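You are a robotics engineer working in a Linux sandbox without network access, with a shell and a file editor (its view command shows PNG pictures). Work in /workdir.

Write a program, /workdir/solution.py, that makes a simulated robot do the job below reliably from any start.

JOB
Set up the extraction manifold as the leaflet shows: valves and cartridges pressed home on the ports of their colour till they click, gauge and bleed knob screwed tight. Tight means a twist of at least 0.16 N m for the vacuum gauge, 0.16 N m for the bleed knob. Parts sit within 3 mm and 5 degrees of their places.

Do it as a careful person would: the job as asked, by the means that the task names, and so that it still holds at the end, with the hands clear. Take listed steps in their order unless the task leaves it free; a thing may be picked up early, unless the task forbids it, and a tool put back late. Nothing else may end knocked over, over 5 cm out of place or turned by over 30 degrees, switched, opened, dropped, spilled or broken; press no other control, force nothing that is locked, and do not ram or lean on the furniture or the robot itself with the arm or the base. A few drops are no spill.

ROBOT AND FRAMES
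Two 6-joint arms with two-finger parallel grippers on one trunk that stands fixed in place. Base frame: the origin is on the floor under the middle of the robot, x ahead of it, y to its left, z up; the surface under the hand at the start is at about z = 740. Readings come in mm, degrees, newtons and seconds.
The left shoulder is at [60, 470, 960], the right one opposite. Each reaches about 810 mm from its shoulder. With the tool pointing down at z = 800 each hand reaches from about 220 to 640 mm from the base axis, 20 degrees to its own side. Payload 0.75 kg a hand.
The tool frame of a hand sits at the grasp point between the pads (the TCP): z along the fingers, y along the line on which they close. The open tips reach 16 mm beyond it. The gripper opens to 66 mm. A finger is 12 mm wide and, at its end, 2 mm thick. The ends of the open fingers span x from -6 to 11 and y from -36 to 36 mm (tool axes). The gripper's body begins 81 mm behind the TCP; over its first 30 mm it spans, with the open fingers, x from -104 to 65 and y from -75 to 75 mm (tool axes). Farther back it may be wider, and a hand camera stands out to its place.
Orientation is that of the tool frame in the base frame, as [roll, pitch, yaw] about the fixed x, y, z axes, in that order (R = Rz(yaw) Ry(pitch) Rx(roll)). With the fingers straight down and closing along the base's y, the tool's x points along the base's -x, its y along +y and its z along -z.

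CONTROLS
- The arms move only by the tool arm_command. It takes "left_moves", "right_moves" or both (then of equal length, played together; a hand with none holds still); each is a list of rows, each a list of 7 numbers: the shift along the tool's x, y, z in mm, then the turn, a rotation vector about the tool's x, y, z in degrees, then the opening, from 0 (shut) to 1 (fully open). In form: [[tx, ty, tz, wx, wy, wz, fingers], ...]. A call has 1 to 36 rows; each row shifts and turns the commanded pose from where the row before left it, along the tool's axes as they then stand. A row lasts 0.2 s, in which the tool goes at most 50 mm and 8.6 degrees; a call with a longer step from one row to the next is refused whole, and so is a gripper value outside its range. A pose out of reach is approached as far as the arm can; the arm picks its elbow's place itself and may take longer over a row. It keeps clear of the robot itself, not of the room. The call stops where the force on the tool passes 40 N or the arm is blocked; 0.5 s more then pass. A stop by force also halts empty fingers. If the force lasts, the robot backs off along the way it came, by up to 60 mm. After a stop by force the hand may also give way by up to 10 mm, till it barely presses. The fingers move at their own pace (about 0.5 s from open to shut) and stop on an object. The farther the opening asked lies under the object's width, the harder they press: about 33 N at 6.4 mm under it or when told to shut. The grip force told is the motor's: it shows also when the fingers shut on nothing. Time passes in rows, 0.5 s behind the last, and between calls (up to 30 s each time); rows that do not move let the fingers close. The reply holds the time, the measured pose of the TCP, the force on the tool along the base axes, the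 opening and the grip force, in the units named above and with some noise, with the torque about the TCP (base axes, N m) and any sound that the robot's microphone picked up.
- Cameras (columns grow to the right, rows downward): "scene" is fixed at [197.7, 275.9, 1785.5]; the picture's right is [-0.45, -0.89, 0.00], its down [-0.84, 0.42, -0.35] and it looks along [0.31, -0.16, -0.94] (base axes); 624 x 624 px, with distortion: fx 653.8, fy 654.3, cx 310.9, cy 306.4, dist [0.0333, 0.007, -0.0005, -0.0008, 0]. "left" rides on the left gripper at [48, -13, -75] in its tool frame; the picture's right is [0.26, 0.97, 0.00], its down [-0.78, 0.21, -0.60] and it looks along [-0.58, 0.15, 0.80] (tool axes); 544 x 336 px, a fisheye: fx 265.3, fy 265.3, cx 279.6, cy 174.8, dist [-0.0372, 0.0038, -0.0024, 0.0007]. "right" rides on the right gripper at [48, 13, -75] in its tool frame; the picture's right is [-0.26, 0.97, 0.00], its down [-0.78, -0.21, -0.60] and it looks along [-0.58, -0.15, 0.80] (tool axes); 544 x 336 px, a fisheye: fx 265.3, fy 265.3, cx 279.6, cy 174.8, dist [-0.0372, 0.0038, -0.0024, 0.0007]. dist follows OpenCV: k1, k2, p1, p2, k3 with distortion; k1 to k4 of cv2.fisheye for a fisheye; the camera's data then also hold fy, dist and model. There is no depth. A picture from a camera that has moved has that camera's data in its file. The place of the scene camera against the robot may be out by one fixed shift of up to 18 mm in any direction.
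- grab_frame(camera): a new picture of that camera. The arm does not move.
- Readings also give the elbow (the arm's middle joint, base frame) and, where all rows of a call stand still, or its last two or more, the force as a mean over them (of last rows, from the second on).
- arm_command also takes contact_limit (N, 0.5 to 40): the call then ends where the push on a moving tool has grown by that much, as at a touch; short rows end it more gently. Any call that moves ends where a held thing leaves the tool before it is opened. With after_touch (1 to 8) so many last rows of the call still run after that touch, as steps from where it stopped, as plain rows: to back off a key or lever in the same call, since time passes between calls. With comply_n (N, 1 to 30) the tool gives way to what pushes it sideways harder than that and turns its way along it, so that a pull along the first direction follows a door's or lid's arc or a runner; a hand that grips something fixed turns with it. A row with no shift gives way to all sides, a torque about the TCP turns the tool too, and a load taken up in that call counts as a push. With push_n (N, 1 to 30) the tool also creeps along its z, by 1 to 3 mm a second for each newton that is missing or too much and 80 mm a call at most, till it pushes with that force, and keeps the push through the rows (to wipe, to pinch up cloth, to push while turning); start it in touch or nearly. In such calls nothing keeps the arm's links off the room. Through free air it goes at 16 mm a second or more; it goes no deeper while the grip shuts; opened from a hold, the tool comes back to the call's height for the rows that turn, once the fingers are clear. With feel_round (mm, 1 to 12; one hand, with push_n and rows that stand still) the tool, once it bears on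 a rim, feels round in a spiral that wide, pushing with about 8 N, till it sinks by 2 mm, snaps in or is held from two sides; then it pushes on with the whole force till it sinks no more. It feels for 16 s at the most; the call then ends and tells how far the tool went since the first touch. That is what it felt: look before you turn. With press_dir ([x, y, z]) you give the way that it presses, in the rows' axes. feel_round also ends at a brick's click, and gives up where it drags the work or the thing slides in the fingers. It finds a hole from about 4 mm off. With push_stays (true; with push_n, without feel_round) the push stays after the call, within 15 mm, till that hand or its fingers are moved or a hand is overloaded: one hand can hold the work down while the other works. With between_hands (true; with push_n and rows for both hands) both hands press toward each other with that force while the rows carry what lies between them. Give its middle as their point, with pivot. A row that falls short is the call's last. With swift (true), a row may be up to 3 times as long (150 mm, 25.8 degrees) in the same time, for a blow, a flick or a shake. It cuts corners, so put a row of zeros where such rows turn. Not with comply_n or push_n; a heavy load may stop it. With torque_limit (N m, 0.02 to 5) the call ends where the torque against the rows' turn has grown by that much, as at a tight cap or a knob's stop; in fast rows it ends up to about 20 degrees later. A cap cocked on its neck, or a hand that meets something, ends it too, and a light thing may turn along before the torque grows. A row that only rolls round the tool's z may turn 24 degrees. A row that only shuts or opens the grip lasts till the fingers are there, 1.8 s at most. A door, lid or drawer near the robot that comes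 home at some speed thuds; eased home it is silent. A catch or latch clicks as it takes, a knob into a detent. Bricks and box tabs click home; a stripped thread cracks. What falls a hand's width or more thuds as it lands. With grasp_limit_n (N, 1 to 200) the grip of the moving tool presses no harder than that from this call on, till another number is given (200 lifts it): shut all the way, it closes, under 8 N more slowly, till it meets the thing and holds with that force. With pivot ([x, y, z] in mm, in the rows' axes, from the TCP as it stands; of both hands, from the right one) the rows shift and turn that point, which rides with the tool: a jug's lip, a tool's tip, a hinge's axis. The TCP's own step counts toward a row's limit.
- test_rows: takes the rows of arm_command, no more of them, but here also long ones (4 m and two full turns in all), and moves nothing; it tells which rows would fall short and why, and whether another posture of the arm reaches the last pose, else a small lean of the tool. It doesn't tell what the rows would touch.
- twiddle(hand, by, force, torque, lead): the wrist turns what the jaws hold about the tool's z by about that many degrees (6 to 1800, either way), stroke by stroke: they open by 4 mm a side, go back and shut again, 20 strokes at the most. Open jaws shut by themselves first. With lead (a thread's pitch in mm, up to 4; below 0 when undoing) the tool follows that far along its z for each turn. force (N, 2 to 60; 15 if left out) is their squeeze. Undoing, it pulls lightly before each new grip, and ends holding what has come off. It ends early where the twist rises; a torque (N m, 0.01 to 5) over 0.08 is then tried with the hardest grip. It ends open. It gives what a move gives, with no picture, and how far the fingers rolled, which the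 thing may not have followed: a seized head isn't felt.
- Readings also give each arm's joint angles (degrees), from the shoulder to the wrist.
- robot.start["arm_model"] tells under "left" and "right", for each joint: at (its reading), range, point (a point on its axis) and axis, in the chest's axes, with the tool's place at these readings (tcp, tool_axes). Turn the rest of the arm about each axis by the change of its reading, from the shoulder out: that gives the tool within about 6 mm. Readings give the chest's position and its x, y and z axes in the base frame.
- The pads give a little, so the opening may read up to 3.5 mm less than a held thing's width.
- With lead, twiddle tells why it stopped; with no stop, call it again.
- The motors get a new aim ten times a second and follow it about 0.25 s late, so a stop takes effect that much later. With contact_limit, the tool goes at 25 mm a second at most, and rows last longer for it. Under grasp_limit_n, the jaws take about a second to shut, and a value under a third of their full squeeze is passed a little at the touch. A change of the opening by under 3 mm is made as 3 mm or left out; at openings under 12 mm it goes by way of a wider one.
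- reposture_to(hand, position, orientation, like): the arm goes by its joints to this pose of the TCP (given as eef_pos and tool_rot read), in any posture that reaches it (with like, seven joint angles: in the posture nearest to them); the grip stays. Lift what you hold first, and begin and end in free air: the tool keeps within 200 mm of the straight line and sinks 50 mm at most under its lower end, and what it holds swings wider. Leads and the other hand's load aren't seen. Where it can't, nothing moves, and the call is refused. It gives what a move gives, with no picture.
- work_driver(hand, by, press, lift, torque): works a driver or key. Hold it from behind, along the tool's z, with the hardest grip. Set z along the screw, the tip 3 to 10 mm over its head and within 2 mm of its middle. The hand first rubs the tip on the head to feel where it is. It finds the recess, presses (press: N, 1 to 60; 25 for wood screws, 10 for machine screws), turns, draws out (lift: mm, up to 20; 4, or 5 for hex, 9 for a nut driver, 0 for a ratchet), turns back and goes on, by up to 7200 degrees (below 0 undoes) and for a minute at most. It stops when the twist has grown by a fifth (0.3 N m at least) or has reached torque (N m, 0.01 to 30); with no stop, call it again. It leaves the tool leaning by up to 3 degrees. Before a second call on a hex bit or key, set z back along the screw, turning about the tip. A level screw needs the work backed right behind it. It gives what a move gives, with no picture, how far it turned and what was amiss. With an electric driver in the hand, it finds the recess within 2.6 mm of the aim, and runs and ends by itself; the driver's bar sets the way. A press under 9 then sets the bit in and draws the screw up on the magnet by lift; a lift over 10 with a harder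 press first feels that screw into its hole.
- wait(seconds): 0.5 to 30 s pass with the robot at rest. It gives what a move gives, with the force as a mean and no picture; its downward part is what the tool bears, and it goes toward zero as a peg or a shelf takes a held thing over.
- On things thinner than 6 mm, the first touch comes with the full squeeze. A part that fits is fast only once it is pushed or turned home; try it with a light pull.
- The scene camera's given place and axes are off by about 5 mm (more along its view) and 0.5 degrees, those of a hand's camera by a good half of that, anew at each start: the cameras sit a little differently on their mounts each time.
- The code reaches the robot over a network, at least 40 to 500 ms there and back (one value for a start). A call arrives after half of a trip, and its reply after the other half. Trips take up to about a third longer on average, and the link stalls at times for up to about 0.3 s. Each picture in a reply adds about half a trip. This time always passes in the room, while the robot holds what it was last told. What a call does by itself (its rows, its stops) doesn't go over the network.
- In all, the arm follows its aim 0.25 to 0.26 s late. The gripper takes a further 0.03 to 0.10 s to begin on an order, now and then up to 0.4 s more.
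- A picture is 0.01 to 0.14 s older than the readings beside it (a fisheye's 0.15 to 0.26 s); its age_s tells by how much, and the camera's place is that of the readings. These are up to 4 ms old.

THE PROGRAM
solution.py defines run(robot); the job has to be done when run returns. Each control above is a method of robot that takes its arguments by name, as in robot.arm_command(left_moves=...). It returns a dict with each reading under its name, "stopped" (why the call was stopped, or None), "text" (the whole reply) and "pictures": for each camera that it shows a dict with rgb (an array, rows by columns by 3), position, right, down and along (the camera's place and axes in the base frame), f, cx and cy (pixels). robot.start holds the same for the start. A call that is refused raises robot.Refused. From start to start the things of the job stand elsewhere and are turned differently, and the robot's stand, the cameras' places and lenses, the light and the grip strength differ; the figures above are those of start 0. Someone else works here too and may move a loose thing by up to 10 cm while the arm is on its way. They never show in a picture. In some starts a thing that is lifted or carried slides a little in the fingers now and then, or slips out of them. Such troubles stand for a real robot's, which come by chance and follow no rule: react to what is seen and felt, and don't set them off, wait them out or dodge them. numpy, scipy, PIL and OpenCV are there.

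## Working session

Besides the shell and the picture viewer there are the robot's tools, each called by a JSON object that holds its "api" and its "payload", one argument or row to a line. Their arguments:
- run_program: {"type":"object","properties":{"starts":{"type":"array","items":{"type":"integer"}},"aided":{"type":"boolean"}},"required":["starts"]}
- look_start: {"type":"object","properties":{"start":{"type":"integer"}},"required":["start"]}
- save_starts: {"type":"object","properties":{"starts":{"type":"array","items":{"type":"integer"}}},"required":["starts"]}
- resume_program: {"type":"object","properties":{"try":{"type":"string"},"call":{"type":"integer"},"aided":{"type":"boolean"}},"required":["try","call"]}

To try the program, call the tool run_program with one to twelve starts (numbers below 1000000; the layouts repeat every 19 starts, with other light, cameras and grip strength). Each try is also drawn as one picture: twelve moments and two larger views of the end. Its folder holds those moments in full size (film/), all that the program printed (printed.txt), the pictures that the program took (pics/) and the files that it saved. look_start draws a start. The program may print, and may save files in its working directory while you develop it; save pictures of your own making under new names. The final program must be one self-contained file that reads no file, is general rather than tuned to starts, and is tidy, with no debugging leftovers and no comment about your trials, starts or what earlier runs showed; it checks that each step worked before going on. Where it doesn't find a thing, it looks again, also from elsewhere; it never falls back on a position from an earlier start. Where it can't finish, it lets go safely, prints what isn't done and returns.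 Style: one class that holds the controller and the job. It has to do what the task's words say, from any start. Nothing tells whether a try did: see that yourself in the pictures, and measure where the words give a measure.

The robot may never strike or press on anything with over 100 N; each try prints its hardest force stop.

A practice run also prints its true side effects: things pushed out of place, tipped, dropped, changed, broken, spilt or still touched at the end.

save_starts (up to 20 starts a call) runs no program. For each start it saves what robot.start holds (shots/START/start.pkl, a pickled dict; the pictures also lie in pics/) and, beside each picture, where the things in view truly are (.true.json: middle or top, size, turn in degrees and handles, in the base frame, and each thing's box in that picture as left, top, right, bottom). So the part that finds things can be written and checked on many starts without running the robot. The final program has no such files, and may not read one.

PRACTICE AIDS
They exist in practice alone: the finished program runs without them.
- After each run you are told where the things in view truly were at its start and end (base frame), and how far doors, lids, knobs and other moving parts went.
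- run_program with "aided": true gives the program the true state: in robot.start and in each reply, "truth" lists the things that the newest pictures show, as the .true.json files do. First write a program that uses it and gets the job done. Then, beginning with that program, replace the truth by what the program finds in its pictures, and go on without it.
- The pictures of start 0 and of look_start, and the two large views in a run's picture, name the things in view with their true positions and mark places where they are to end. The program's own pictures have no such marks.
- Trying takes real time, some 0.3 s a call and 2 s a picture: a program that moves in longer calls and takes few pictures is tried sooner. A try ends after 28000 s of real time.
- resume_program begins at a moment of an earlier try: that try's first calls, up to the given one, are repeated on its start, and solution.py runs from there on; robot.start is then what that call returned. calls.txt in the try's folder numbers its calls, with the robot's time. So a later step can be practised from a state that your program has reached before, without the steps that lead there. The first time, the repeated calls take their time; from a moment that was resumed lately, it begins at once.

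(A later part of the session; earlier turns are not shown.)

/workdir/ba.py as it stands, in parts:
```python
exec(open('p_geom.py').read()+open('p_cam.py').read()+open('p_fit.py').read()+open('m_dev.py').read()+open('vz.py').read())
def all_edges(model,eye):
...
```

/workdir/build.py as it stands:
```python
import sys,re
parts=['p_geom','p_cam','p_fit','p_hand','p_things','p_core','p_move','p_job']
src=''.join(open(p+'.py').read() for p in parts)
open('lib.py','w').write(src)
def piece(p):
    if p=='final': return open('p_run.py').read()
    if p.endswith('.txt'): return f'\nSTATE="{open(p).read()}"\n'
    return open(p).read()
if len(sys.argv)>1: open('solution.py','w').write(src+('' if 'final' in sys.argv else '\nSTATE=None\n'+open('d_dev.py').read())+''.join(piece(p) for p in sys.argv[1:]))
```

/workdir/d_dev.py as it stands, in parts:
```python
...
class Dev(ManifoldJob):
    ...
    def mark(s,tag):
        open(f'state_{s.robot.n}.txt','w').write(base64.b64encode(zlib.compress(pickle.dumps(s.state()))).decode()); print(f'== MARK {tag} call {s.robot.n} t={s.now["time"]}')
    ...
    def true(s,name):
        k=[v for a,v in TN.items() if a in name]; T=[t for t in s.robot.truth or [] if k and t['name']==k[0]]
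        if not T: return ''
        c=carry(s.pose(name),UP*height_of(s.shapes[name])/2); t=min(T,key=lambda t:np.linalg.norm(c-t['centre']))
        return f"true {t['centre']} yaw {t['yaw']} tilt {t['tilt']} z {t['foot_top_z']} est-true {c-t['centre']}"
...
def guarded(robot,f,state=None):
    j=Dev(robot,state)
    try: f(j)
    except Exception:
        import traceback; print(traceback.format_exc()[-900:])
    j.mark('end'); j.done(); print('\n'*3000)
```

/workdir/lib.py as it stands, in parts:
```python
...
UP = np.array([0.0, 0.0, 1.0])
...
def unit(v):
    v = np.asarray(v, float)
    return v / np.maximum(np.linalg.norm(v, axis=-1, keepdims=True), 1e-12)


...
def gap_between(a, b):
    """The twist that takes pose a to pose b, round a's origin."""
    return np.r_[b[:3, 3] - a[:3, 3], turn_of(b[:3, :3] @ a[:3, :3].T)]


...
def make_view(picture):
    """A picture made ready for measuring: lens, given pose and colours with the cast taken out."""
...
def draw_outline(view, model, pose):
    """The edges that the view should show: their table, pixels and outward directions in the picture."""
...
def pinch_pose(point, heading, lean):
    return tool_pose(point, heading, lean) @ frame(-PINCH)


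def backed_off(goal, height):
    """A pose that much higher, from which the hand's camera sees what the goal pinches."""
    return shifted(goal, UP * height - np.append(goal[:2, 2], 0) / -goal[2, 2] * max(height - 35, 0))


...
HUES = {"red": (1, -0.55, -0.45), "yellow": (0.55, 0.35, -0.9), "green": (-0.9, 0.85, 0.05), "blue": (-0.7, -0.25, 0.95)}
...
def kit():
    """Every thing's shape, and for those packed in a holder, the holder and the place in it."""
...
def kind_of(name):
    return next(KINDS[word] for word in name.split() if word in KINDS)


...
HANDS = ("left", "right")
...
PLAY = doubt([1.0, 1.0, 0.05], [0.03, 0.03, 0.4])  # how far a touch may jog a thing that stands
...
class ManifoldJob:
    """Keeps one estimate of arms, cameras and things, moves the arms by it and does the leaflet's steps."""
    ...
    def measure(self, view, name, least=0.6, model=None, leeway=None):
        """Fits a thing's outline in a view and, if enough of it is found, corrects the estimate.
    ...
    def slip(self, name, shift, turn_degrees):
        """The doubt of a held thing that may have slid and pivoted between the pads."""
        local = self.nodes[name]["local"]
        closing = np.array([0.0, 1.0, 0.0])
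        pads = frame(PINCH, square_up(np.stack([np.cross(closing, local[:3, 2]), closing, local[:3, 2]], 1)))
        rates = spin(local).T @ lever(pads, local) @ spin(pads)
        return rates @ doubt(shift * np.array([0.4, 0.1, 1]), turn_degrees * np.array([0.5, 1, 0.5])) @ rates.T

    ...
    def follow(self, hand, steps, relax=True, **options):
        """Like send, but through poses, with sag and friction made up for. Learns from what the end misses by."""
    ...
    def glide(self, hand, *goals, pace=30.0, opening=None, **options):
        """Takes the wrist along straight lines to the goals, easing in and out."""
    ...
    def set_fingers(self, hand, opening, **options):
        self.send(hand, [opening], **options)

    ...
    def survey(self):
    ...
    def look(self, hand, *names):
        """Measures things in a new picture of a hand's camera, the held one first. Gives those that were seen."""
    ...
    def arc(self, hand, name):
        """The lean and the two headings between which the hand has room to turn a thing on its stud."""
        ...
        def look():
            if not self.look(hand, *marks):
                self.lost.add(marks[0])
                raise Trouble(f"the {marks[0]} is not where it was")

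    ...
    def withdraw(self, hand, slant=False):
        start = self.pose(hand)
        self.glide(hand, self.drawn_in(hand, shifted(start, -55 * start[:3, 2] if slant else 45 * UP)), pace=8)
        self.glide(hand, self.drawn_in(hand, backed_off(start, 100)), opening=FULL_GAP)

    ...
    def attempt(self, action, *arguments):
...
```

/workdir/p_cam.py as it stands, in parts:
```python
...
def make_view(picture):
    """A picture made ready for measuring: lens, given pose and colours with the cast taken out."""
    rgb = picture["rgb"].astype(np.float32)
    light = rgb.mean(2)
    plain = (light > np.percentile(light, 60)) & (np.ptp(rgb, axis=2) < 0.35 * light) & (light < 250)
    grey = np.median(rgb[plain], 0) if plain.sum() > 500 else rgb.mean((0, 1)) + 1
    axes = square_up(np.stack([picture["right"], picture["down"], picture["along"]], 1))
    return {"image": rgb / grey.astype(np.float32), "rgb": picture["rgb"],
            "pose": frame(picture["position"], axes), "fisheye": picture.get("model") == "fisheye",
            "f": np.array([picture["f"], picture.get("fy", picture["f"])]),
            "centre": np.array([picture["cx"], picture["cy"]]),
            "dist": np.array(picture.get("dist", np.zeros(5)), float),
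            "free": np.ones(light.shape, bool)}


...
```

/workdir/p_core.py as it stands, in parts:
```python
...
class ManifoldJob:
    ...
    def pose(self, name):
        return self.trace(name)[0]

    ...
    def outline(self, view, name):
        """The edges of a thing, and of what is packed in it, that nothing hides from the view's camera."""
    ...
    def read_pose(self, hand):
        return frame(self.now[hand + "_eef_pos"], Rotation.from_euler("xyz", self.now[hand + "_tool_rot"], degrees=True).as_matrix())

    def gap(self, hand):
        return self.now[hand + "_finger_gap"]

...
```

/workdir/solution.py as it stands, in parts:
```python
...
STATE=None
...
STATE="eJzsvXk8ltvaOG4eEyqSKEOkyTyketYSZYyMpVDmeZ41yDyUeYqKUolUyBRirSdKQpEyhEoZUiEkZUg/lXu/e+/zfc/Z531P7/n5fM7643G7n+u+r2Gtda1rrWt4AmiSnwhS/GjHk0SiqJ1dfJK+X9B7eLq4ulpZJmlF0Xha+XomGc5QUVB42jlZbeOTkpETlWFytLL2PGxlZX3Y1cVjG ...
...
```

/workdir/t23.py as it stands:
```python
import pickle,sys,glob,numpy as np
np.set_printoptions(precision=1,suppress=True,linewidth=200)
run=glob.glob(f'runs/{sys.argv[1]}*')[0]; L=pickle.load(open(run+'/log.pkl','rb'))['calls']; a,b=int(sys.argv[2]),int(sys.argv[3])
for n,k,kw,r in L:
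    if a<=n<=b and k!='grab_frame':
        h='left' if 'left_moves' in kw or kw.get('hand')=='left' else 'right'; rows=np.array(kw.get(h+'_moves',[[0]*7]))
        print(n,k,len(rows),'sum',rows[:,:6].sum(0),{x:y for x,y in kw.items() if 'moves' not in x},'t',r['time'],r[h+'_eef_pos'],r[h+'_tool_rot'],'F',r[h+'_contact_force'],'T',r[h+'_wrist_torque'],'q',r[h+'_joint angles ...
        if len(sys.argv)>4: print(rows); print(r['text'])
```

View /workdir/v/a.png

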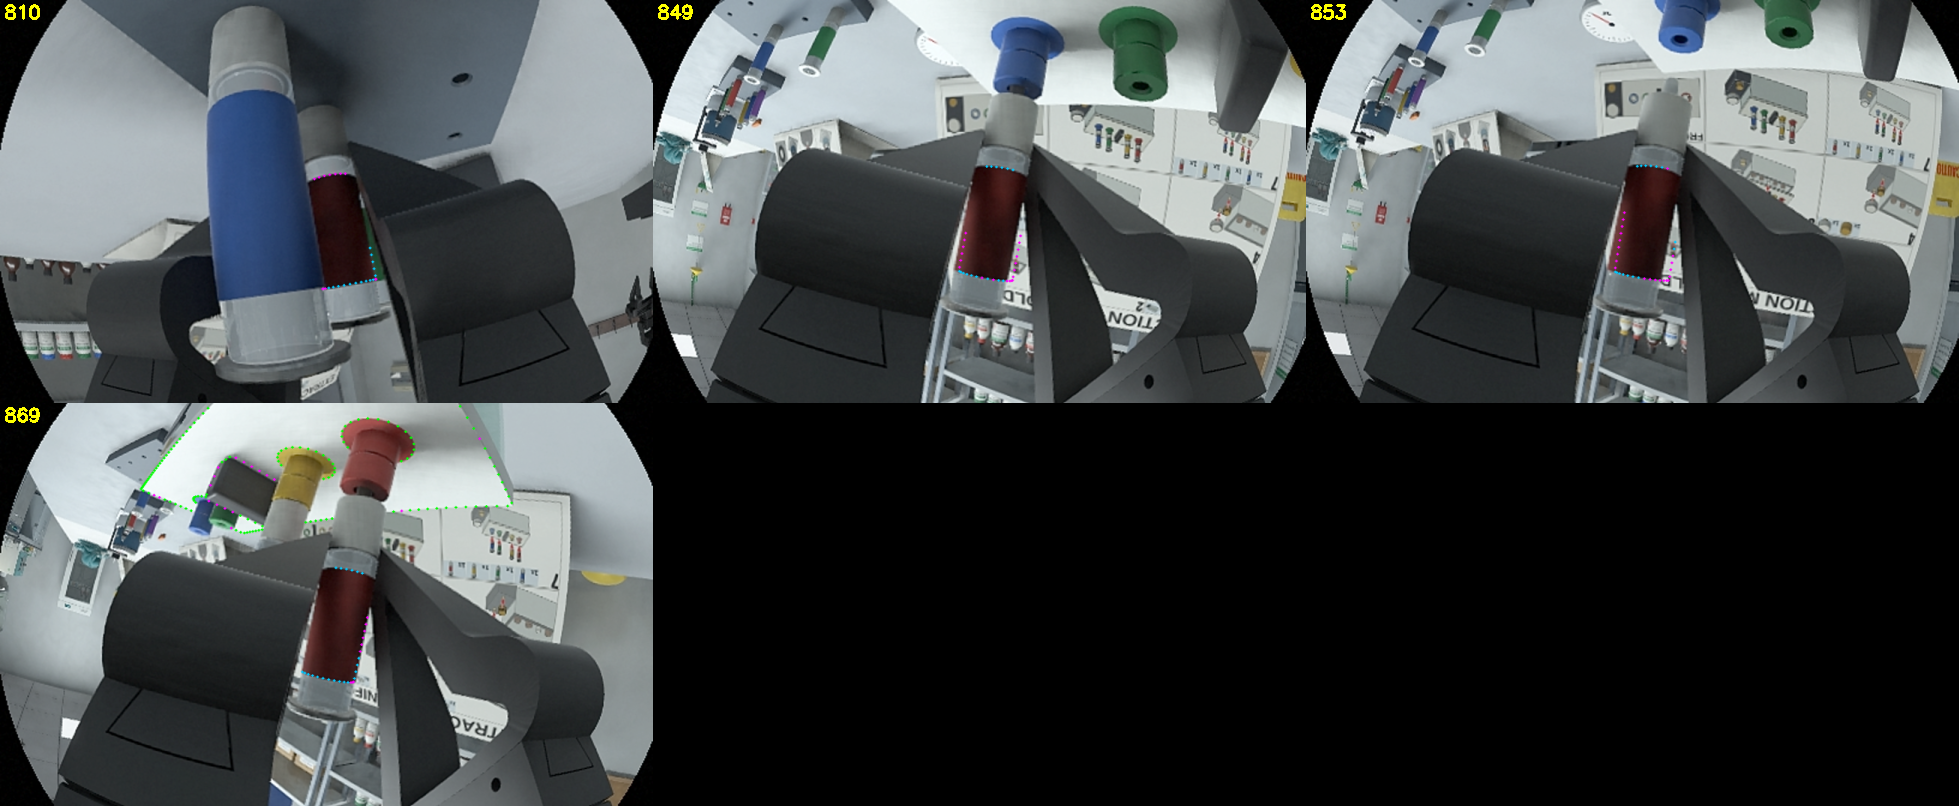

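```bash
cd /workdir && python3 t23.py 032 463 463 v | cut -c1-200 | head -60; cat > rs.py <<'E'
# reload the job's state at a shot
import pickle,zlib,glob,sys,time
import numpy as np
from lib import *
np.set_printoptions(precision=2,suppress=True,linewidth=200)
_L={}
def log(run):
    if run not in _L: _L[run]=pickle.load(open(glob.glob(f'runs/{run}*')[0]+'/log.pkl','rb'))
    return _L[run]
def at(run,n):
    x=[s for s in log(run)['shots'] if s['n']==n][0]
    j=ManifoldJob.__new__(ManifoldJob); j.__dict__.update(pickle.loads(zlib.decompress(x['state']))); j.shapes,j.packed=kit()
    v=dict(x['view']); v.pop('maps',None); v['image']=make_view(dict(rgb=v['rgb'],right=[1,0,0],down=[0,1,0],along=[0,0,1],position=[0,0,0],f=1,cx=0,cy=0))['image']
    return j,v,x
E
cat > t31.py <<'E'
from rs import *
import lib
j,v,x=at('032',849); name='red cartridge'
keep=lib.fit
def spy(*a):
    f=keep(*a); print('  fit',a[5],f and (round(f['share'],2),f['count'],round(f['surprise'],1),np.degrees(gap_between(a[2],f['pose'])[3:]),gap_between(a[2],f['pose'])[:3]),np.degrees(gap_between(a[2],a[4])[3:])); return f
lib.fit=spy
t=time.time(); print(j.measure(v,name,leeway=j.slip(name,2.,4.)),time.time()-t)
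print(j.measure(v,name,leeway=j.slip(name,2.,8.)))
print(j.nodes[name]['local'])
E
python3 t31.py
```

```text
463 arm_command 28 sum [  63.3 -309.9 -246.8   -2.8    1.8   -6.3] {} t 1178.9 [724.2, 368.0, 817.7] [-178.5, 34.0, 175.0] F [5.0, -0.2, -1.4] T [0.07, -0.04, 0.0] q [8.9, 54.4, 0.0, 55.8, -1.3, 35.9,
[[ -5.1  -0.3  -5.1   0.   -0.5   0.1   0. ]
 [ -7.1  -0.3  -8.5   0.    0.    0.    0. ]
 [-19.6  -0.5 -18.3   0.1  -0.7  -0.    0. ]
 [-17.7  -0.5 -21.    0.    0.    0.    0. ]
 [-17.7  -0.7 -21.1   0.    0.    0.    0. ]
 [-13.8  -0.7 -16.5   0.    0.    0.    0. ]
 [ -7.1  -0.6  -8.5   0.    0.    0.    0. ]
 [  6.1  -8.   -0.7  -0.    0.3  -0.2   0. ]
 [  4.   -9.8  -4.4  -0.1   0.   -0.2   0. ]
 [  5.4 -13.2  -6.   -0.1   0.1  -0.3   0. ]
 [  6.8 -16.3  -7.5  -0.1   0.1  -0.4   0. ]
 [  8.  -19.   -8.9  -0.1   0.1  -0.4   0. ]
 [  9.1 -21.2 -10.1  -0.1   0.1  -0.5   0. ]
 [ 11.3 -22.2 -11.1  -0.4   0.5  -0.5   0. ]
 [ 10.8 -23.8 -11.9  -0.2   0.1  -0.5   0. ]
 [ 11.2 -24.2 -12.4  -0.2   0.2  -0.5   0. ]
 [ 11.3 -24.  -12.5  -0.2   0.2  -0.5   0. ]
 [  9.  -24.1 -13.4  -0.1  -0.1  -0.6   0. ]
 [  8.1 -23.1 -13.2  -0.   -0.2  -0.6   0. ]
 [ 25.  -19.    5.8  -1.3   1.8   0.4   0. ]
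 [  9.1 -17.9 -10.2  -0.2   0.1  -0.4   0. ]
 [  7.9 -15.2  -8.8  -0.2   0.1  -0.3   0. ]
 [  6.4 -12.2  -7.1  -0.1   0.1  -0.2   0. ]
 [  4.8  -9.   -5.3  -0.1   0.   -0.2   0. ]
 [  3.1  -5.7  -3.4  -0.1   0.   -0.1   0. ]
 [  0.    0.    0.    0.    0.    0.    0. ]
 [  0.    0.    0.    0.    0.    0.    0. ]
 [ -6.1   1.3  -6.9   0.6  -0.5  -0.3   0. ]]
time: 1178.9
left_eef_pos: [724.2, 368.0, 817.7]
left_tool_rot: [-178.5, 34.0, 175.0]
left_contact_force: [5.0, -0.2, -1.4]
left_wrist_torque: [0.07, -0.04, 0.0]
left_finger_gap: 13.7
left_grasp_force: 32.8
left_joint angles: [8.9, 54.4, 0.0, 55.8, -1.3, 35.9, 4.2]
left_elbow: [335.0, 426.9, 1086.0]
right_eef_pos: [122.4, -657.6, 1028.6]
right_tool_rot: [-179.4, -1.5, 108.2]
right_contact_force: [0.4, -0.5, -0.3]
right_wrist_torque: [-0.01, 0.03, -0.03]
right_finger_gap: 65.9
right_grasp_force: 0.2
right_joint angles: [-70.9, -29.6, 0.0, 123.8, -0.6, 87.3, 0.9]
right_elbow: [29.0, -379.0, 1250.0]
left joints allow a turn about the tool's z of: [180.0, -170.0]
chest position: [0.1, 0.1, 960.0]
chest axes: [[1.0, 0.0, -0.0001], [0.0, 1.0, 0.0], [0.0001, 0.0, 1.0]]
stops so far: 1
stopped in row 7 (left hand): the arm was blocked; the commanded pose is now the measured one
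  fit [-4.  3.] (np.float64(0.06), 2, np.float64(0.1), array([-0.1 ,  0.04,  0.  ]), array([ 0.04,  0.1 , -0.  ])) [0. 0. 0.]
  fit [0. 0.] (np.float64(0.06), 2, np.float64(0.3), array([-0.19,  0.08,  0.01]), array([ 0.07,  0.18, -0.  ])) [0. 0. 0.]
  fit [-1.  3.] (np.float64(0.41), 14, np.float64(0.5), array([ 0.05,  0.02, -0.02]), array([ 0.09, -0.13,  1.36])) [ 4.29  0.24 -0.51]
  fit [-4.  3.] (np.float64(0.4), 14, np.float64(0.6), array([-0.75,  0.19, -0.02]), array([ 0.13, -0.44,  1.33])) [0. 0. 0.]
  fit [-1. 10.] (np.float64(0.4), 14, np.float64(0.6), array([-0.79,  0.13, -0.02]), array([ 0.15, -0.45,  1.36])) [-4.24 -8.94 -0.19]
  fit [-9.  3.] (np.float64(0.4), 14, np.float64(0.6), array([-0.67,  0.12, -0.01]), array([ 0.15, -0.4 ,  1.34])) [-4.29 -0.24  0.51]
  fit [0. 0.] (np.float64(0.4), 14, np.float64(0.6), array([-0.82,  0.08, -0.02]), array([ 0.16, -0.45,  1.35])) [0. 0. 0.]
False 0.12703990936279297
  fit [-4.  3.] (np.float64(0.06), 2, np.float64(0.1), array([-0.1 ,  0.04,  0.  ]), array([ 0.04,  0.1 , -0.  ])) [0. 0. 0.]
  fit [0. 0.] (np.float64(0.06), 2, np.float64(0.3), array([-0.19,  0.08,  0.01]), array([ 0.07,  0.18, -0.  ])) [0. 0. 0.]
  fit [-2.  3.] (np.float64(0.41), 14, np.float64(0.4), array([ 1.79,  2.33, -0.11]), array([-1.06,  0.79,  1.  ])) [  3.36   0.45 -14.41]
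  fit [-1.  4.] (np.float64(0.38), 13, np.float64(0.4), array([ 1.91,  2.51, -0.12]), array([-1.16,  0.85,  0.98])) [ 5.35  0.2  13.8 ]
  fit [-3.  3.] (np.float64(0.38), 13, np.float64(0.4), array([ 1.93,  2.46, -0.13]), array([-1.14,  0.85,  0.98])) [ 1.   -0.12 14.11]
  fit [-2.  4.] (np.float64(0.38), 13, np.float64(0.4), array([ 1.66,  2.37, -0.09]), array([-1.09,  0.73,  0.99])) [ 4.36  0.32 -0.31]
  fit [0. 0.] (np.float64(0.4), 14, np.float64(0.5), array([-0.93,  0.64, -0.1 ]), array([-0.11, -0.63,  1.26])) [0. 0. 0.]
False
[[-0.01 -0.66 -0.75 25.56]
 [-1.    0.    0.01  0.49]
 [-0.01  0.75 -0.66 30.68]
 [ 0.    0.    0.    1.  ]]
```

```bash
cd /workdir && cat > t31.py <<'E'
from rs import *
j,v,x=at('032',849); name='red cartridge'
print((v['image'][215,240:312:2]*100).astype(int).T)
print(v['free'][215,240:312:2].astype(int))
print((v['image'][215,240:312:2]@unit(HUES['red'])*100).astype(int))
v['pose']=j.pose(v['camera']); t,p,n=draw_outline(v,j.outline(v,name),j.pose(name)); print(np.c_[t[:,:3],p,n][-20:])
E
python3 t31.py
```

```text
[[ 10  10  15  20  95 117  90  46  45  42  37  31  25  20  18  16  15  15  14  14  12  12  11  11  10  12  13  15  17  20  98  88  97  90  89  92]
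 [ 10  10  15  18  91 113  75  21  20  18  16  12   9   7   5   5   4   3   3   4   3   3   3   3   2   4   4   6   8  14  87  70  90  90  88  91]
 [ 10  10  15  18  89 109  73  20  19  18  15  12   9   7   5   4   4   3   3   3   2   3   3   3   3   4   4   5   8  13  85  67  86  86  85  88]]
[0 0 0 0 0 0 0 1 1 1 1 1 1 1 1 1 1 1 1 1 1 1 1 1 1 1 1 1 1 1 1 1 1 1 1 0]
[ 0  0  0  1  3  4 12 20 20 19 17 15 13 11 10  9  8  9  8  8  7  7  7  6  6  6  7  7  7  5  9 16  6  1  1  2]
[[  0.79  -7.99  63.9  279.31 227.88   0.17  -0.99]
 [  2.33  -7.68  63.9  274.52 227.     0.19  -0.98]
 [  3.79  -7.08  63.9  269.88 226.05   0.21  -0.98]
 [  5.09  -6.21  63.9  265.62 225.06   0.24  -0.97]
 [  6.21  -5.09  63.9  261.92 224.08   0.27  -0.96]
 [  7.08  -3.79  63.9  258.95 223.18   0.32  -0.95]
 [  7.68  -2.33  63.9  256.8  222.39   0.39  -0.92]
 [  7.99  -0.79  63.9  255.53 221.73   0.57  -0.82]
 [  7.99   0.81  52.64 260.9  189.91  -0.98  -0.18]
 [  7.99   0.81  54.69 259.84 195.62  -0.98  -0.18]
 [  7.99   0.81  56.74 258.79 201.33  -0.98  -0.18]
 [  7.99   0.81  58.78 257.74 207.04  -0.98  -0.18]
 [  7.99   0.81  60.83 256.7  212.73  -0.98  -0.18]
 [  7.99   0.81  62.88 255.67 218.4   -0.98  -0.18]
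 [ -7.73  -2.16  52.64 305.66 198.03   0.98   0.18]
 [ -7.73  -2.16  54.69 304.64 203.75   0.98   0.18]
 [ -7.73  -2.16  56.74 303.6  209.47   0.98   0.18]
 [ -7.73  -2.16  58.78 302.56 215.19   0.98   0.18]
 [ -7.73  -2.16  60.83 301.51 220.88   0.98   0.18]
 [ -7.73  -2.16  62.88 300.45 226.56   0.98   0.18]]
```

```bash
cd /workdir && cat > t32.py <<'E'
from rs import *
import lib,collections
res=collections.defaultdict(list)
def boost(im,lo):
    L=im.mean(2,keepdims=True); return (L+(im-L)*0.6/np.clip(L,lo,0.6)).astype(np.float32)
for x in log('032')['shots']:
    names=[i[0] for i in x['items'] if any(k in i[0] for k in('valve','cartridge','knob','tray'))]
    if not names or x['view']['camera'].startswith('scene') or x['n']%2 and 'tray' in names: continue
    name=names[0]; row=[]
    for lo in (.6,.25,.15):
        j,v,_=at('032',x['n']); v['image']=boost(v['image'],lo); got=[]; keep=lib.locate
        def spy(*a): got.append(keep(*a)); return got[-1]
        lib.locate=spy; held=j.nodes[name]['parent'] in HANDS
        ok=j.measure(v,name,leeway=j.slip(name,2.,4.) if held else 2*PLAY); lib.locate=keep
        row+= [max([f['share'] for f in got if f] or [0]),ok]
    res[name,held].append(row)
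for k,r in res.items(): r=np.array(r); print(k,len(r),r.mean(0),r.min(0)[::2])
E
time python3 t32.py
```

```text
('knob', False) 14 [0.89 0.93 0.84 0.93 0.83 0.93] [0. 0. 0.]
('knob', True) 6 [0.97 1.   0.89 1.   0.88 1.  ] [0.94 0.81 0.81]
('tray', False) 16 [0.93 1.   0.93 1.   0.92 1.  ] [0.79 0.78 0.75]
('yellow valve', True) 12 [0.93 1.   0.88 1.   0.89 1.  ] [0.76 0.61 0.7 ]
('yellow valve', False) 5 [0.95 1.   0.93 1.   0.93 1.  ] [0.91 0.87 0.87]
('red valve', True) 12 [0.9  1.   0.88 1.   0.86 0.92] [0.76 0.73 0.62]
('red valve', False) 5 [0.93 1.   0.91 1.   0.9  1.  ] [0.92 0.88 0.84]
('green valve', True) 6 [0.86 1.   0.81 1.   0.77 0.83] [0.72 0.71 0.59]
('blue valve', True) 6 [0.85 1.   0.81 1.   0.8  0.83] [0.71 0.63 0.59]
('yellow cartridge', True) 12 [0.91 1.   0.97 1.   0.98 1.  ] [0.74 0.92 0.91]
('yellow cartridge', False) 5 [0.96 1.   0.96 1.   0.95 1.  ] [0.93 0.95 0.92]
('red cartridge', True) 12 [0.76 0.67 0.88 1.   0.91 1.  ] [0.41 0.65 0.69]
('red cartridge', False) 5 [0.96 1.   0.97 1.   0.97 1.  ] [0.94 0.94 0.94]
('green cartridge', True) 6 [0.83 1.   0.99 1.   0.97 1.  ] [0.73 0.97 0.92]
('blue cartridge', True) 6 [0.85 1.   0.98 1.   1.   1.  ] [0.81 0.95 1.  ]
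real	0m57.053s
user	0m54.516s
sys	0m2.652s
```

```bash
cd /workdir && cat > ed.py <<'E'
def sub(f,a,b,c=1):
    s=open(f).read(); assert a in s,(f,a); open(f,'w').write(s.replace(a,b) if c==0 else s.replace(a,b,c))
def cut(f,a,b,new):
    s=open(f).read(); i=s.index(a); k=s.index(b,i) if b else len(s); open(f,'w').write(s[:i]+new+s[k:])
E
python3 - <<'E'
from ed import *
sub('p_cam.py','''    return {"image": rgb / grey.astype(np.float32), "rgb"''','''    image = rgb / grey.astype(np.float32)
    level = image.mean(2, keepdims=True)
    return {"image": level + (image - level) * 0.6 / level.clip(0.3, 0.6), "rgb"''')
sub('p_cam.py','colours with the cast taken out."""','colours without cast, stronger in the shade."""')
E
cat > x16.py <<'E'
def job(j):
    j.survey(); hand='right'
    for name in ('knob','gauge'):
        j.attempt(j.screw,name); j.mark(name)
        kind=kind_of(name); lean,last,first=j.arc(hand,name); gap=kind['width']+7
        at=lambda h: pinch_pose(j.pose(name)[:3,3]+UP*kind['at'],h,lean)
        sweep=lambda a,b:[at(h) for h in np.linspace(a,b,2+int(abs(b-a)/7.4))[1:]]
        j.glide(hand,backed_off(at(last),45),opening=gap+4); j.look(hand,'tank',name); j.glide(hand,at(last),pace=8); j.look(hand,'tank',name)
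        for grip in ((0,10,17,24,200) if name=='knob' else (0,9,14,19,25,200)):
            r=[]
            for k in range(4):
                j.follow(hand,[gap,*sweep(last,first),None,0 if grip else gap,*sweep(first,last)],relax=False,grasp_limit_n=grip or 10)
                way=j.read_pose(hand)[:3,2]; r.append(round(float(j.now[hand+'_wrist_torque']@way/way[2]),2))
            j.look(hand,'tank',name)
            print('GRIP',name,grip,j.now[hand+'_grasp_force'],j.gap(hand),r,round(np.mean(r),3),j.true(name))
        j.set_fingers(hand,gap); j.withdraw(hand)
def run(robot): guarded(robot,job,STATE)
E
python3 build.py x16.py
```

```text
(no output)
```

{"api": "run_program", "payload": {
  "starts": [1,2],
  "aided": true
}}

```text
start 1: the program ran to its end; ended at 1259 s after 542 calls; force stops 2, the hardest at 40 N; side effects: none; picture: runs/033_start1/film.png
truly, at the start (base frame, mm): vial rack middle [465.0, 325.0, 781.0], turned -85.0 degrees; amber vial middle [579.0, 420.0, 782.0], turned -78.0 degrees; amber vial middle [589.0, 375.0, 782.0], turned -78.0 degrees; amber vial middle [599.0, 330.0, 782.0], turned -78.0 degrees; amber vial middle [609.0, 285.0, 782.0], turned -78.0 degrees; manifold lid middle [705.0, 329.0, 760.0], turned -88.0 degrees; flow valve middle [428.0, -243.0, 764.0], turned -103.0 degrees; flow valve middle [449.0, -153.0, 764.0], turned -103.0 degrees; flow valve middle [418.0, -288.0, 764.0], turned -103.0 degrees; flow valve middle [438.0, -198.0, 764.0], turned -103.0 degrees; extraction cartridge middle [487.0, -209.0, 786.0], turned -103.0 degrees; extraction cartridge middle [466.0, -299.0, 786.0], turned -103.0 degrees; extraction cartridge middle [497.0, -164.0, 786.0], turned -103.0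 degrees; extraction cartridge middle [477.0, -254.0, 786.0], turned -103.0 degrees; vacuum gauge middle [642.0, -139.0, 757.0], turned -61.0 degrees; bleed knob middle [658.0, -334.0, 750.0], turned -119.0 degrees
truly, at the end (base frame, mm): vial rack middle [465.0, 325.0, 781.0], turned -85.0 degrees; amber vial middle [579.0, 420.0, 782.0], turned -78.0 degrees; amber vial middle [589.0, 375.0, 782.0], turned -78.0 degrees; amber vial middle [599.0, 330.0, 782.0], turned -78.0 degrees; amber vial middle [609.0, 285.0, 782.0], turned -78.0 degrees; manifold lid middle [705.0, 329.0, 760.0], turned -88.0 degrees; flow valve middle [428.0, -243.0, 764.0], turned -103.0 degrees; flow valve middle [449.0, -153.0, 764.0], turned -103.0 degrees; flow valve middle [418.0, -288.0, 764.0], turned -103.0 degrees; flow valve middle [438.0, -198.0, 764.0], turned -103.0 degrees; extraction cartridge middle [487.0, -209.0, 786.0], turned -103.0 degrees; extraction cartridge middle [497.0, -164.0, 786.0], turned -103.0 degrees; extraction cartridge middle [477.0, -254.0, 786.0], turned -103.0 degrees; vacuum gauge middle [564.0, -76.0, 807.0], turned -66.0 degrees; bleed knob middle [498.0, -75.0, 800.0], turned -100.0 degrees; glass vacuum tank middle [535.0, 38.0, 792.0], turned -91.0 degrees

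start 2: the program ran to its end; ended at 176 s after 61 calls; force stops 0; side effects: none; picture: runs/033_start2/film.png
truly, at the start (base frame, mm): vial rack middle [387.0, 349.0, 781.0], turned -70.0 degrees; amber vial middle [500.0, 450.0, 782.0], turned -73.0 degrees; amber vial middle [513.0, 406.0, 782.0], turned -73.0 degrees; amber vial middle [527.0, 362.0, 782.0], turned -73.0 degrees; amber vial middle [540.0, 318.0, 782.0], turned -73.0 degrees; manifold lid middle [757.0, 340.0, 760.0], turned -67.0 degrees; flow valve middle [413.0, -241.0, 764.0], turned -75.0 degrees; flow valve middle [390.0, -153.0, 764.0], turned -75.0 degrees; flow valve middle [425.0, -286.0, 764.0], turned -75.0 degrees; flow valve middle [402.0, -197.0, 764.0], turned -75.0 degrees; extraction cartridge middle [450.0, -184.0, 786.0], turned -75.0 degrees; extraction cartridge middle [473.0, -273.0, 786.0], turned -75.0 degrees; extraction cartridge middle [438.0, -140.0, 786.0], turned -75.0 degrees; extraction cartridge middle [462.0, -229.0, 786.0], turned -75.0 degrees; vacuum gauge middle [575.0, -218.0, 757.0], turned -96.0 degrees; bleed knob middle [655.0, -328.0, 750.0], turned -54.0 degrees
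truly, at the end (base frame, mm): vial rack middle [387.0, 349.0, 781.0], turned -70.0 degrees; amber vial middle [500.0, 450.0, 782.0], turned -73.0 degrees; amber vial middle [513.0, 406.0, 782.0], turned -73.0 degrees; amber vial middle [527.0, 362.0, 782.0], turned -73.0 degrees; amber vial middle [540.0, 318.0, 782.0], turned -73.0 degrees; manifold lid middle [757.0, 340.0, 760.0], turned -67.0 degrees; flow valve middle [413.0, -241.0, 764.0], turned -75.0 degrees; flow valve middle [390.0, -153.0, 764.0], turned -75.0 degrees; flow valve middle [425.0, -286.0, 764.0], turned -75.0 degrees; flow valve middle [402.0, -197.0, 764.0], turned -75.0 degrees; extraction cartridge middle [450.0, -184.0, 786.0], turned -75.0 degrees; extraction cartridge middle [473.0, -273.0, 786.0], turned -75.0 degrees; extraction cartridge middle [438.0, -140.0, 786.0], turned -75.0 degrees; extraction cartridge middle [462.0, -229.0, 786.0], turned -75.0 degrees; vacuum gauge middle [575.0, -218.0, 757.0], turned -96.0 degrees; bleed knob middle [655.0, -328.0, 750.0], turned -54.0 degrees
```

```bash
cd /workdir; ls -la --time-style=full-iso runs/033_start*/printed.txt; for s in 1 2; do grep -v '^$' runs/033_start$s/printed.txt | grep -vE ': ok ' | sed -E 's/^twist [0-9]+ [0-9]+ [0-9]+ (\S+) .*/T\1/' | tr '\n' '~' | sed 's/~T/ /g' | tr '~' '\n' | cut -c1-190 ; done
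```

```text
-rw-r--r-- 1 agent agent 29071 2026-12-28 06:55:11.052401652 +0000 runs/033_start1/printed.txt
-rw-r--r-- 1 agent agent  6973 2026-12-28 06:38:35.656359668 +0000 runs/033_start2/printed.txt
plan knob {'at': 12.0, 'width': 26.0, 'weight': 0.1, 'lean': 16.0, 'spare': 10.0, 'hover': 14.0, 'entry': 1.4, 'push': 5.0, 'from': 15.0, 'to': 45.0, 'score': 10.4}
0 55.870598491387 true [500.0, -74.0, 807.0] yaw -85.0 tilt 0 z [798.0, 817.0] est-true [ 5.2  3.3 -1.2] -0.15 -0.17 -0.1 -0.15
4 55.283114530027206 true [502.0, -74.0, 806.0] yaw -78.0 tilt 0 z [796.0, 815.0] est-true [ 4.5  2.8 -0.8] -0.14 -0.11 -0.11 -0.16
8 54.32259030875491 true [503.0, -74.0, 805.0] yaw -69.0 tilt 0 z [795.0, 814.0] est-true [ 4.2  2.3 -0.8] -0.09 -0.16 -0.06 -0.09
12 53.40979440924934 true [504.0, -74.0, 804.0] yaw -54.0 tilt 0 z [794.0, 813.0] est-true [ 3.3  2.1 -0.7] -0.12 -0.07 -0.11 -0.12
16 52.35423566902318 true [504.0, -74.0, 802.0] yaw -36.0 tilt 0 z [793.0, 812.0] est-true [3.6 2.2 0.3] -0.14 -0.08 -0.11 -0.05
20 51.05137915245837 true [504.0, -74.0, 801.0] yaw -18.0 tilt 0 z [792.0, 811.0] est-true [ 3.8  2.  -0. ] -0.13 -0.12 -0.1 -0.08
24 49.64549427548286 true [504.0, -74.0, 800.0] yaw -1.0 tilt 0 z [790.0, 809.0] est-true [ 3.9  2.  -0.5] 0.04 0.23 0.28
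== MARK knob call 86 t=327.5
GRIP knob 0 0.2 31.9 [-0.02, -0.01, -0.04, -0.02] -0.023 true [504.0, -74.0, 800.0] yaw -98.0 tilt 0 z [790.0, 809.0] est-true [ 4.2  2.1 -0.8]
GRIP knob 10 9.5 25.7 [0.05, 0.14, 0.08, 0.16] 0.108 true [504.0, -74.0, 800.0] yaw -98.0 tilt 0 z [790.0, 809.0] est-true [ 4.2  2.1 -0.9]
   [103] t=410.5 stopped=stopped in row 1 (right hand): the force on the tool passed its limit at 40 N (the readings are from after the stop); the commanded pose is now the measured one []
GRIP knob 17 15.1 25.4 [0.2, 0.26, -0.04, 0.15] 0.143 true [503.0, -74.0, 800.0] yaw -99.0 tilt 0 z [790.0, 809.0] est-true [ 5.3  2.1 -0.9]
   [109] t=441.4 stopped=stopped in row 1 (right hand): the force on the tool passed its limit at 40 N (the readings are from after the stop); the commanded pose is now the measured one []
GRIP knob 24 0.1 33.1 [0.21, 0.24, 0.2, 0.02] 0.167 true [504.0, -74.0, 800.0] yaw -98.0 tilt 0 z [790.0, 809.0] est-true [ 4.4  2.2 -0.9]
GRIP knob 200 32.8 25.2 [0.43, 0.34, 0.39, 0.34] 0.375 true [504.0, -74.0, 800.0] yaw -99.0 tilt 0 z [790.0, 809.0] est-true [ 4.4  2.2 -0.9]
plan gauge {'at': 23.0, 'width': 44.0, 'weight': 0.6, 'lean': 36.0, 'spare': 9.0, 'hover': 14.0, 'entry': 4.5, 'push': 5.0, 'from': 30.0, 'to': 45.0, 'score': 10.7} rouble: the gauge does no
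0 52.724004576177094 true [567.0, -75.0, 810.0] yaw -50.0 tilt 0 z [793.0, 826.0] est-true [ 4.3  1.6 -0.1] -0.26 -0.22 -0.17 -0.26
4 52.20298697524845 true [567.0, -75.0, 809.0] yaw 107.0 tilt 0 z [793.0, 826.0] est-true [4.2 1.6 0.4] -0.13 -0.09 -0.16 -0.21
8 51.71525343019039 true [567.0, -75.0, 809.0] yaw -96.0 tilt 0 z [792.0, 825.0] est-true [ 4.   1.7 -0.1] -0.22 -0.27 -0.2 -0.25
12 51.008397200989634 true [567.0, -75.0, 808.0] yaw 60.0 tilt 0 z [791.0, 824.0] est-true [3.7 1.6 0.2] -0.2 -0.12 -0.21 -0.17
16 50.320444407417085 true [567.0, -75.0, 807.0] yaw -145.0 tilt 0 z [791.0, 824.0] est-true [3.5 1.4 0.5] -0.26 -0.14 -0.05 -0.3
20 49.64088912120417 true [566.0, -75.0, 807.0] yaw 10.0 tilt 0 z [790.0, 823.0] est-true [ 4.2  1.5 -0.2] -0.14 0.17 0.12 0.23
== MARK gauge call 505 t=1115.3
GRIP gauge 0 0.0 51.4 [-0.08, -0.08, -0.03, -0.02] -0.052 true [565.0, -75.0, 807.0] yaw -66.0 tilt 0 z [790.0, 823.0] est-true [ 4.7  1.2 -0.4]
GRIP gauge 9 8.1 43.2 [0.01, 0.04, 0.07, 0.07] 0.048 true [564.0, -76.0, 807.0] yaw -66.0 tilt 0 z [790.0, 823.0] est-true [ 5.7  2.1 -0.5]
GRIP gauge 14 12.1 43.0 [0.22, 0.25, 0.14, 0.19] 0.2 true [563.0, -76.0, 807.0] yaw -66.0 tilt 0 z [790.0, 823.0] est-true [ 5.3  2.  -0.5]
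GRIP gauge 19 17.9 43.0 [0.38, 0.32, 0.43, 0.41] 0.385 true [563.0, -76.0, 807.0] yaw -66.0 tilt 0 z [790.0, 823.0] est-true [ 5.4  2.  -0.5]
GRIP gauge 25 22.4 42.7 [0.5, 0.55, 0.52, 0.46] 0.508 true [564.0, -76.0, 807.0] yaw -66.0 tilt 0 z [790.0, 823.0] est-true [ 4.3  1.9 -0.5]
GRIP gauge 200 32.7 42.5 [0.66, 0.61, 0.63, 0.65] 0.638 true [564.0, -76.0, 807.0] yaw -66.0 tilt 0 z [790.0, 823.0] est-true [ 4.4  1.8 -0.5]
== MARK end call 542 t=1259.4
plan knob {'at': 12.0, 'width': 26.0, 'weight': 0.1, 'lean': 20.0, 'spare': 10.0, 'hover': 14.0, 'entry': 1.4, 'push': 5.0, 'from': 15.0, 'to': 40.0, 'score': 9.9}
  [22] right knob: FAIL 0.50/24/s0 0.48/23/s0 [0. 0. 0.] [0. 0. 0.] true [655.0, -328.0, 750.0] yaw -54.0 tilt 0 z [740.0, 759.0] est-true [ 1.4  4.7 -0.5] rouble: the knob is not where it w
plan knob {'at': 12.0, 'width': 26.0, 'weight': 0.1, 'lean': 20.0, 'spare': 10.0, 'hover': 14.0, 'entry': 1.4, 'push': 5.0, 'from': 15.0, 'to': 40.0, 'score': 9.9}
  [35] right knob: FAIL 0.52/25/s0 0.52/25/s0 [0. 0. 0.] [0. 0. 0.] true [655.0, -328.0, 750.0] yaw -54.0 tilt 0 z [740.0, 759.0] est-true [ 0.7  4.4 -0.5] rouble: the knob is not where it w
plan knob {'at': 12.0, 'width': 26.0, 'weight': 0.1, 'lean': 20.0, 'spare': 10.0, 'hover': 14.0, 'entry': 1.4, 'push': 5.0, 'from': 15.0, 'to': 40.0, 'score': 9.9}
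  [48] right knob: FAIL 0.50/24/s0 0.50/24/s0 [0. 0. 0.] [0. 0. 0.] true [655.0, -328.0, 750.0] yaw -54.0 tilt 0 z [740.0, 759.0] est-true [ 0.9  4.2 -0.5] rouble: the knob is not where it w
plan knob {'at': 12.0, 'width': 26.0, 'weight': 0.1, 'lean': 20.0, 'spare': 10.0, 'hover': 14.0, 'entry': 1.4, 'push': 5.0, 'from': 15.0, 'to': 40.0, 'score': 9.9}
  [61] right knob: FAIL 0.48/23/s0 0.48/23/s0 [0. 0. 0.] [0. 0. 0.] true [655.0, -328.0, 750.0] yaw -54.0 tilt 0 z [740.0, 759.0] est-true [ 0.9  4.  -0.5] rouble: the knob is not where it w
  File "solution.py", line 1473, in guarded
    try: f(j)
         
^^^
  File "solution.py", line 1480, in job
    j.attempt(j.screw,name); j.mark(name)
    








^^^^^^^^^^^^^^
  File "solution.py", line 1401, in attempt
    return action(*arguments)
  File "solution.py", line 1303, in screw
    self.fetch(hand, name, "tank", mouth, kind["entry"])
    









^^^^^^^^^^^^^^^^^^^^^^^^^^^^^^^^^^^^^^^^^^
  File "solution.py", line 1186, in fetch
    self.pick(hand, name, hold)
    








^^^^^^^^^^^^^^^^^^
  File "solution.py", line 1142, in pick
    look()
    



^^
  File "solution.py", line 1138, in look
    raise Trouble(f"the {marks[0]} is not where it was")
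<run_path>.Trouble: the knob is not where it was
== MARK end call 61 t=176.0
```

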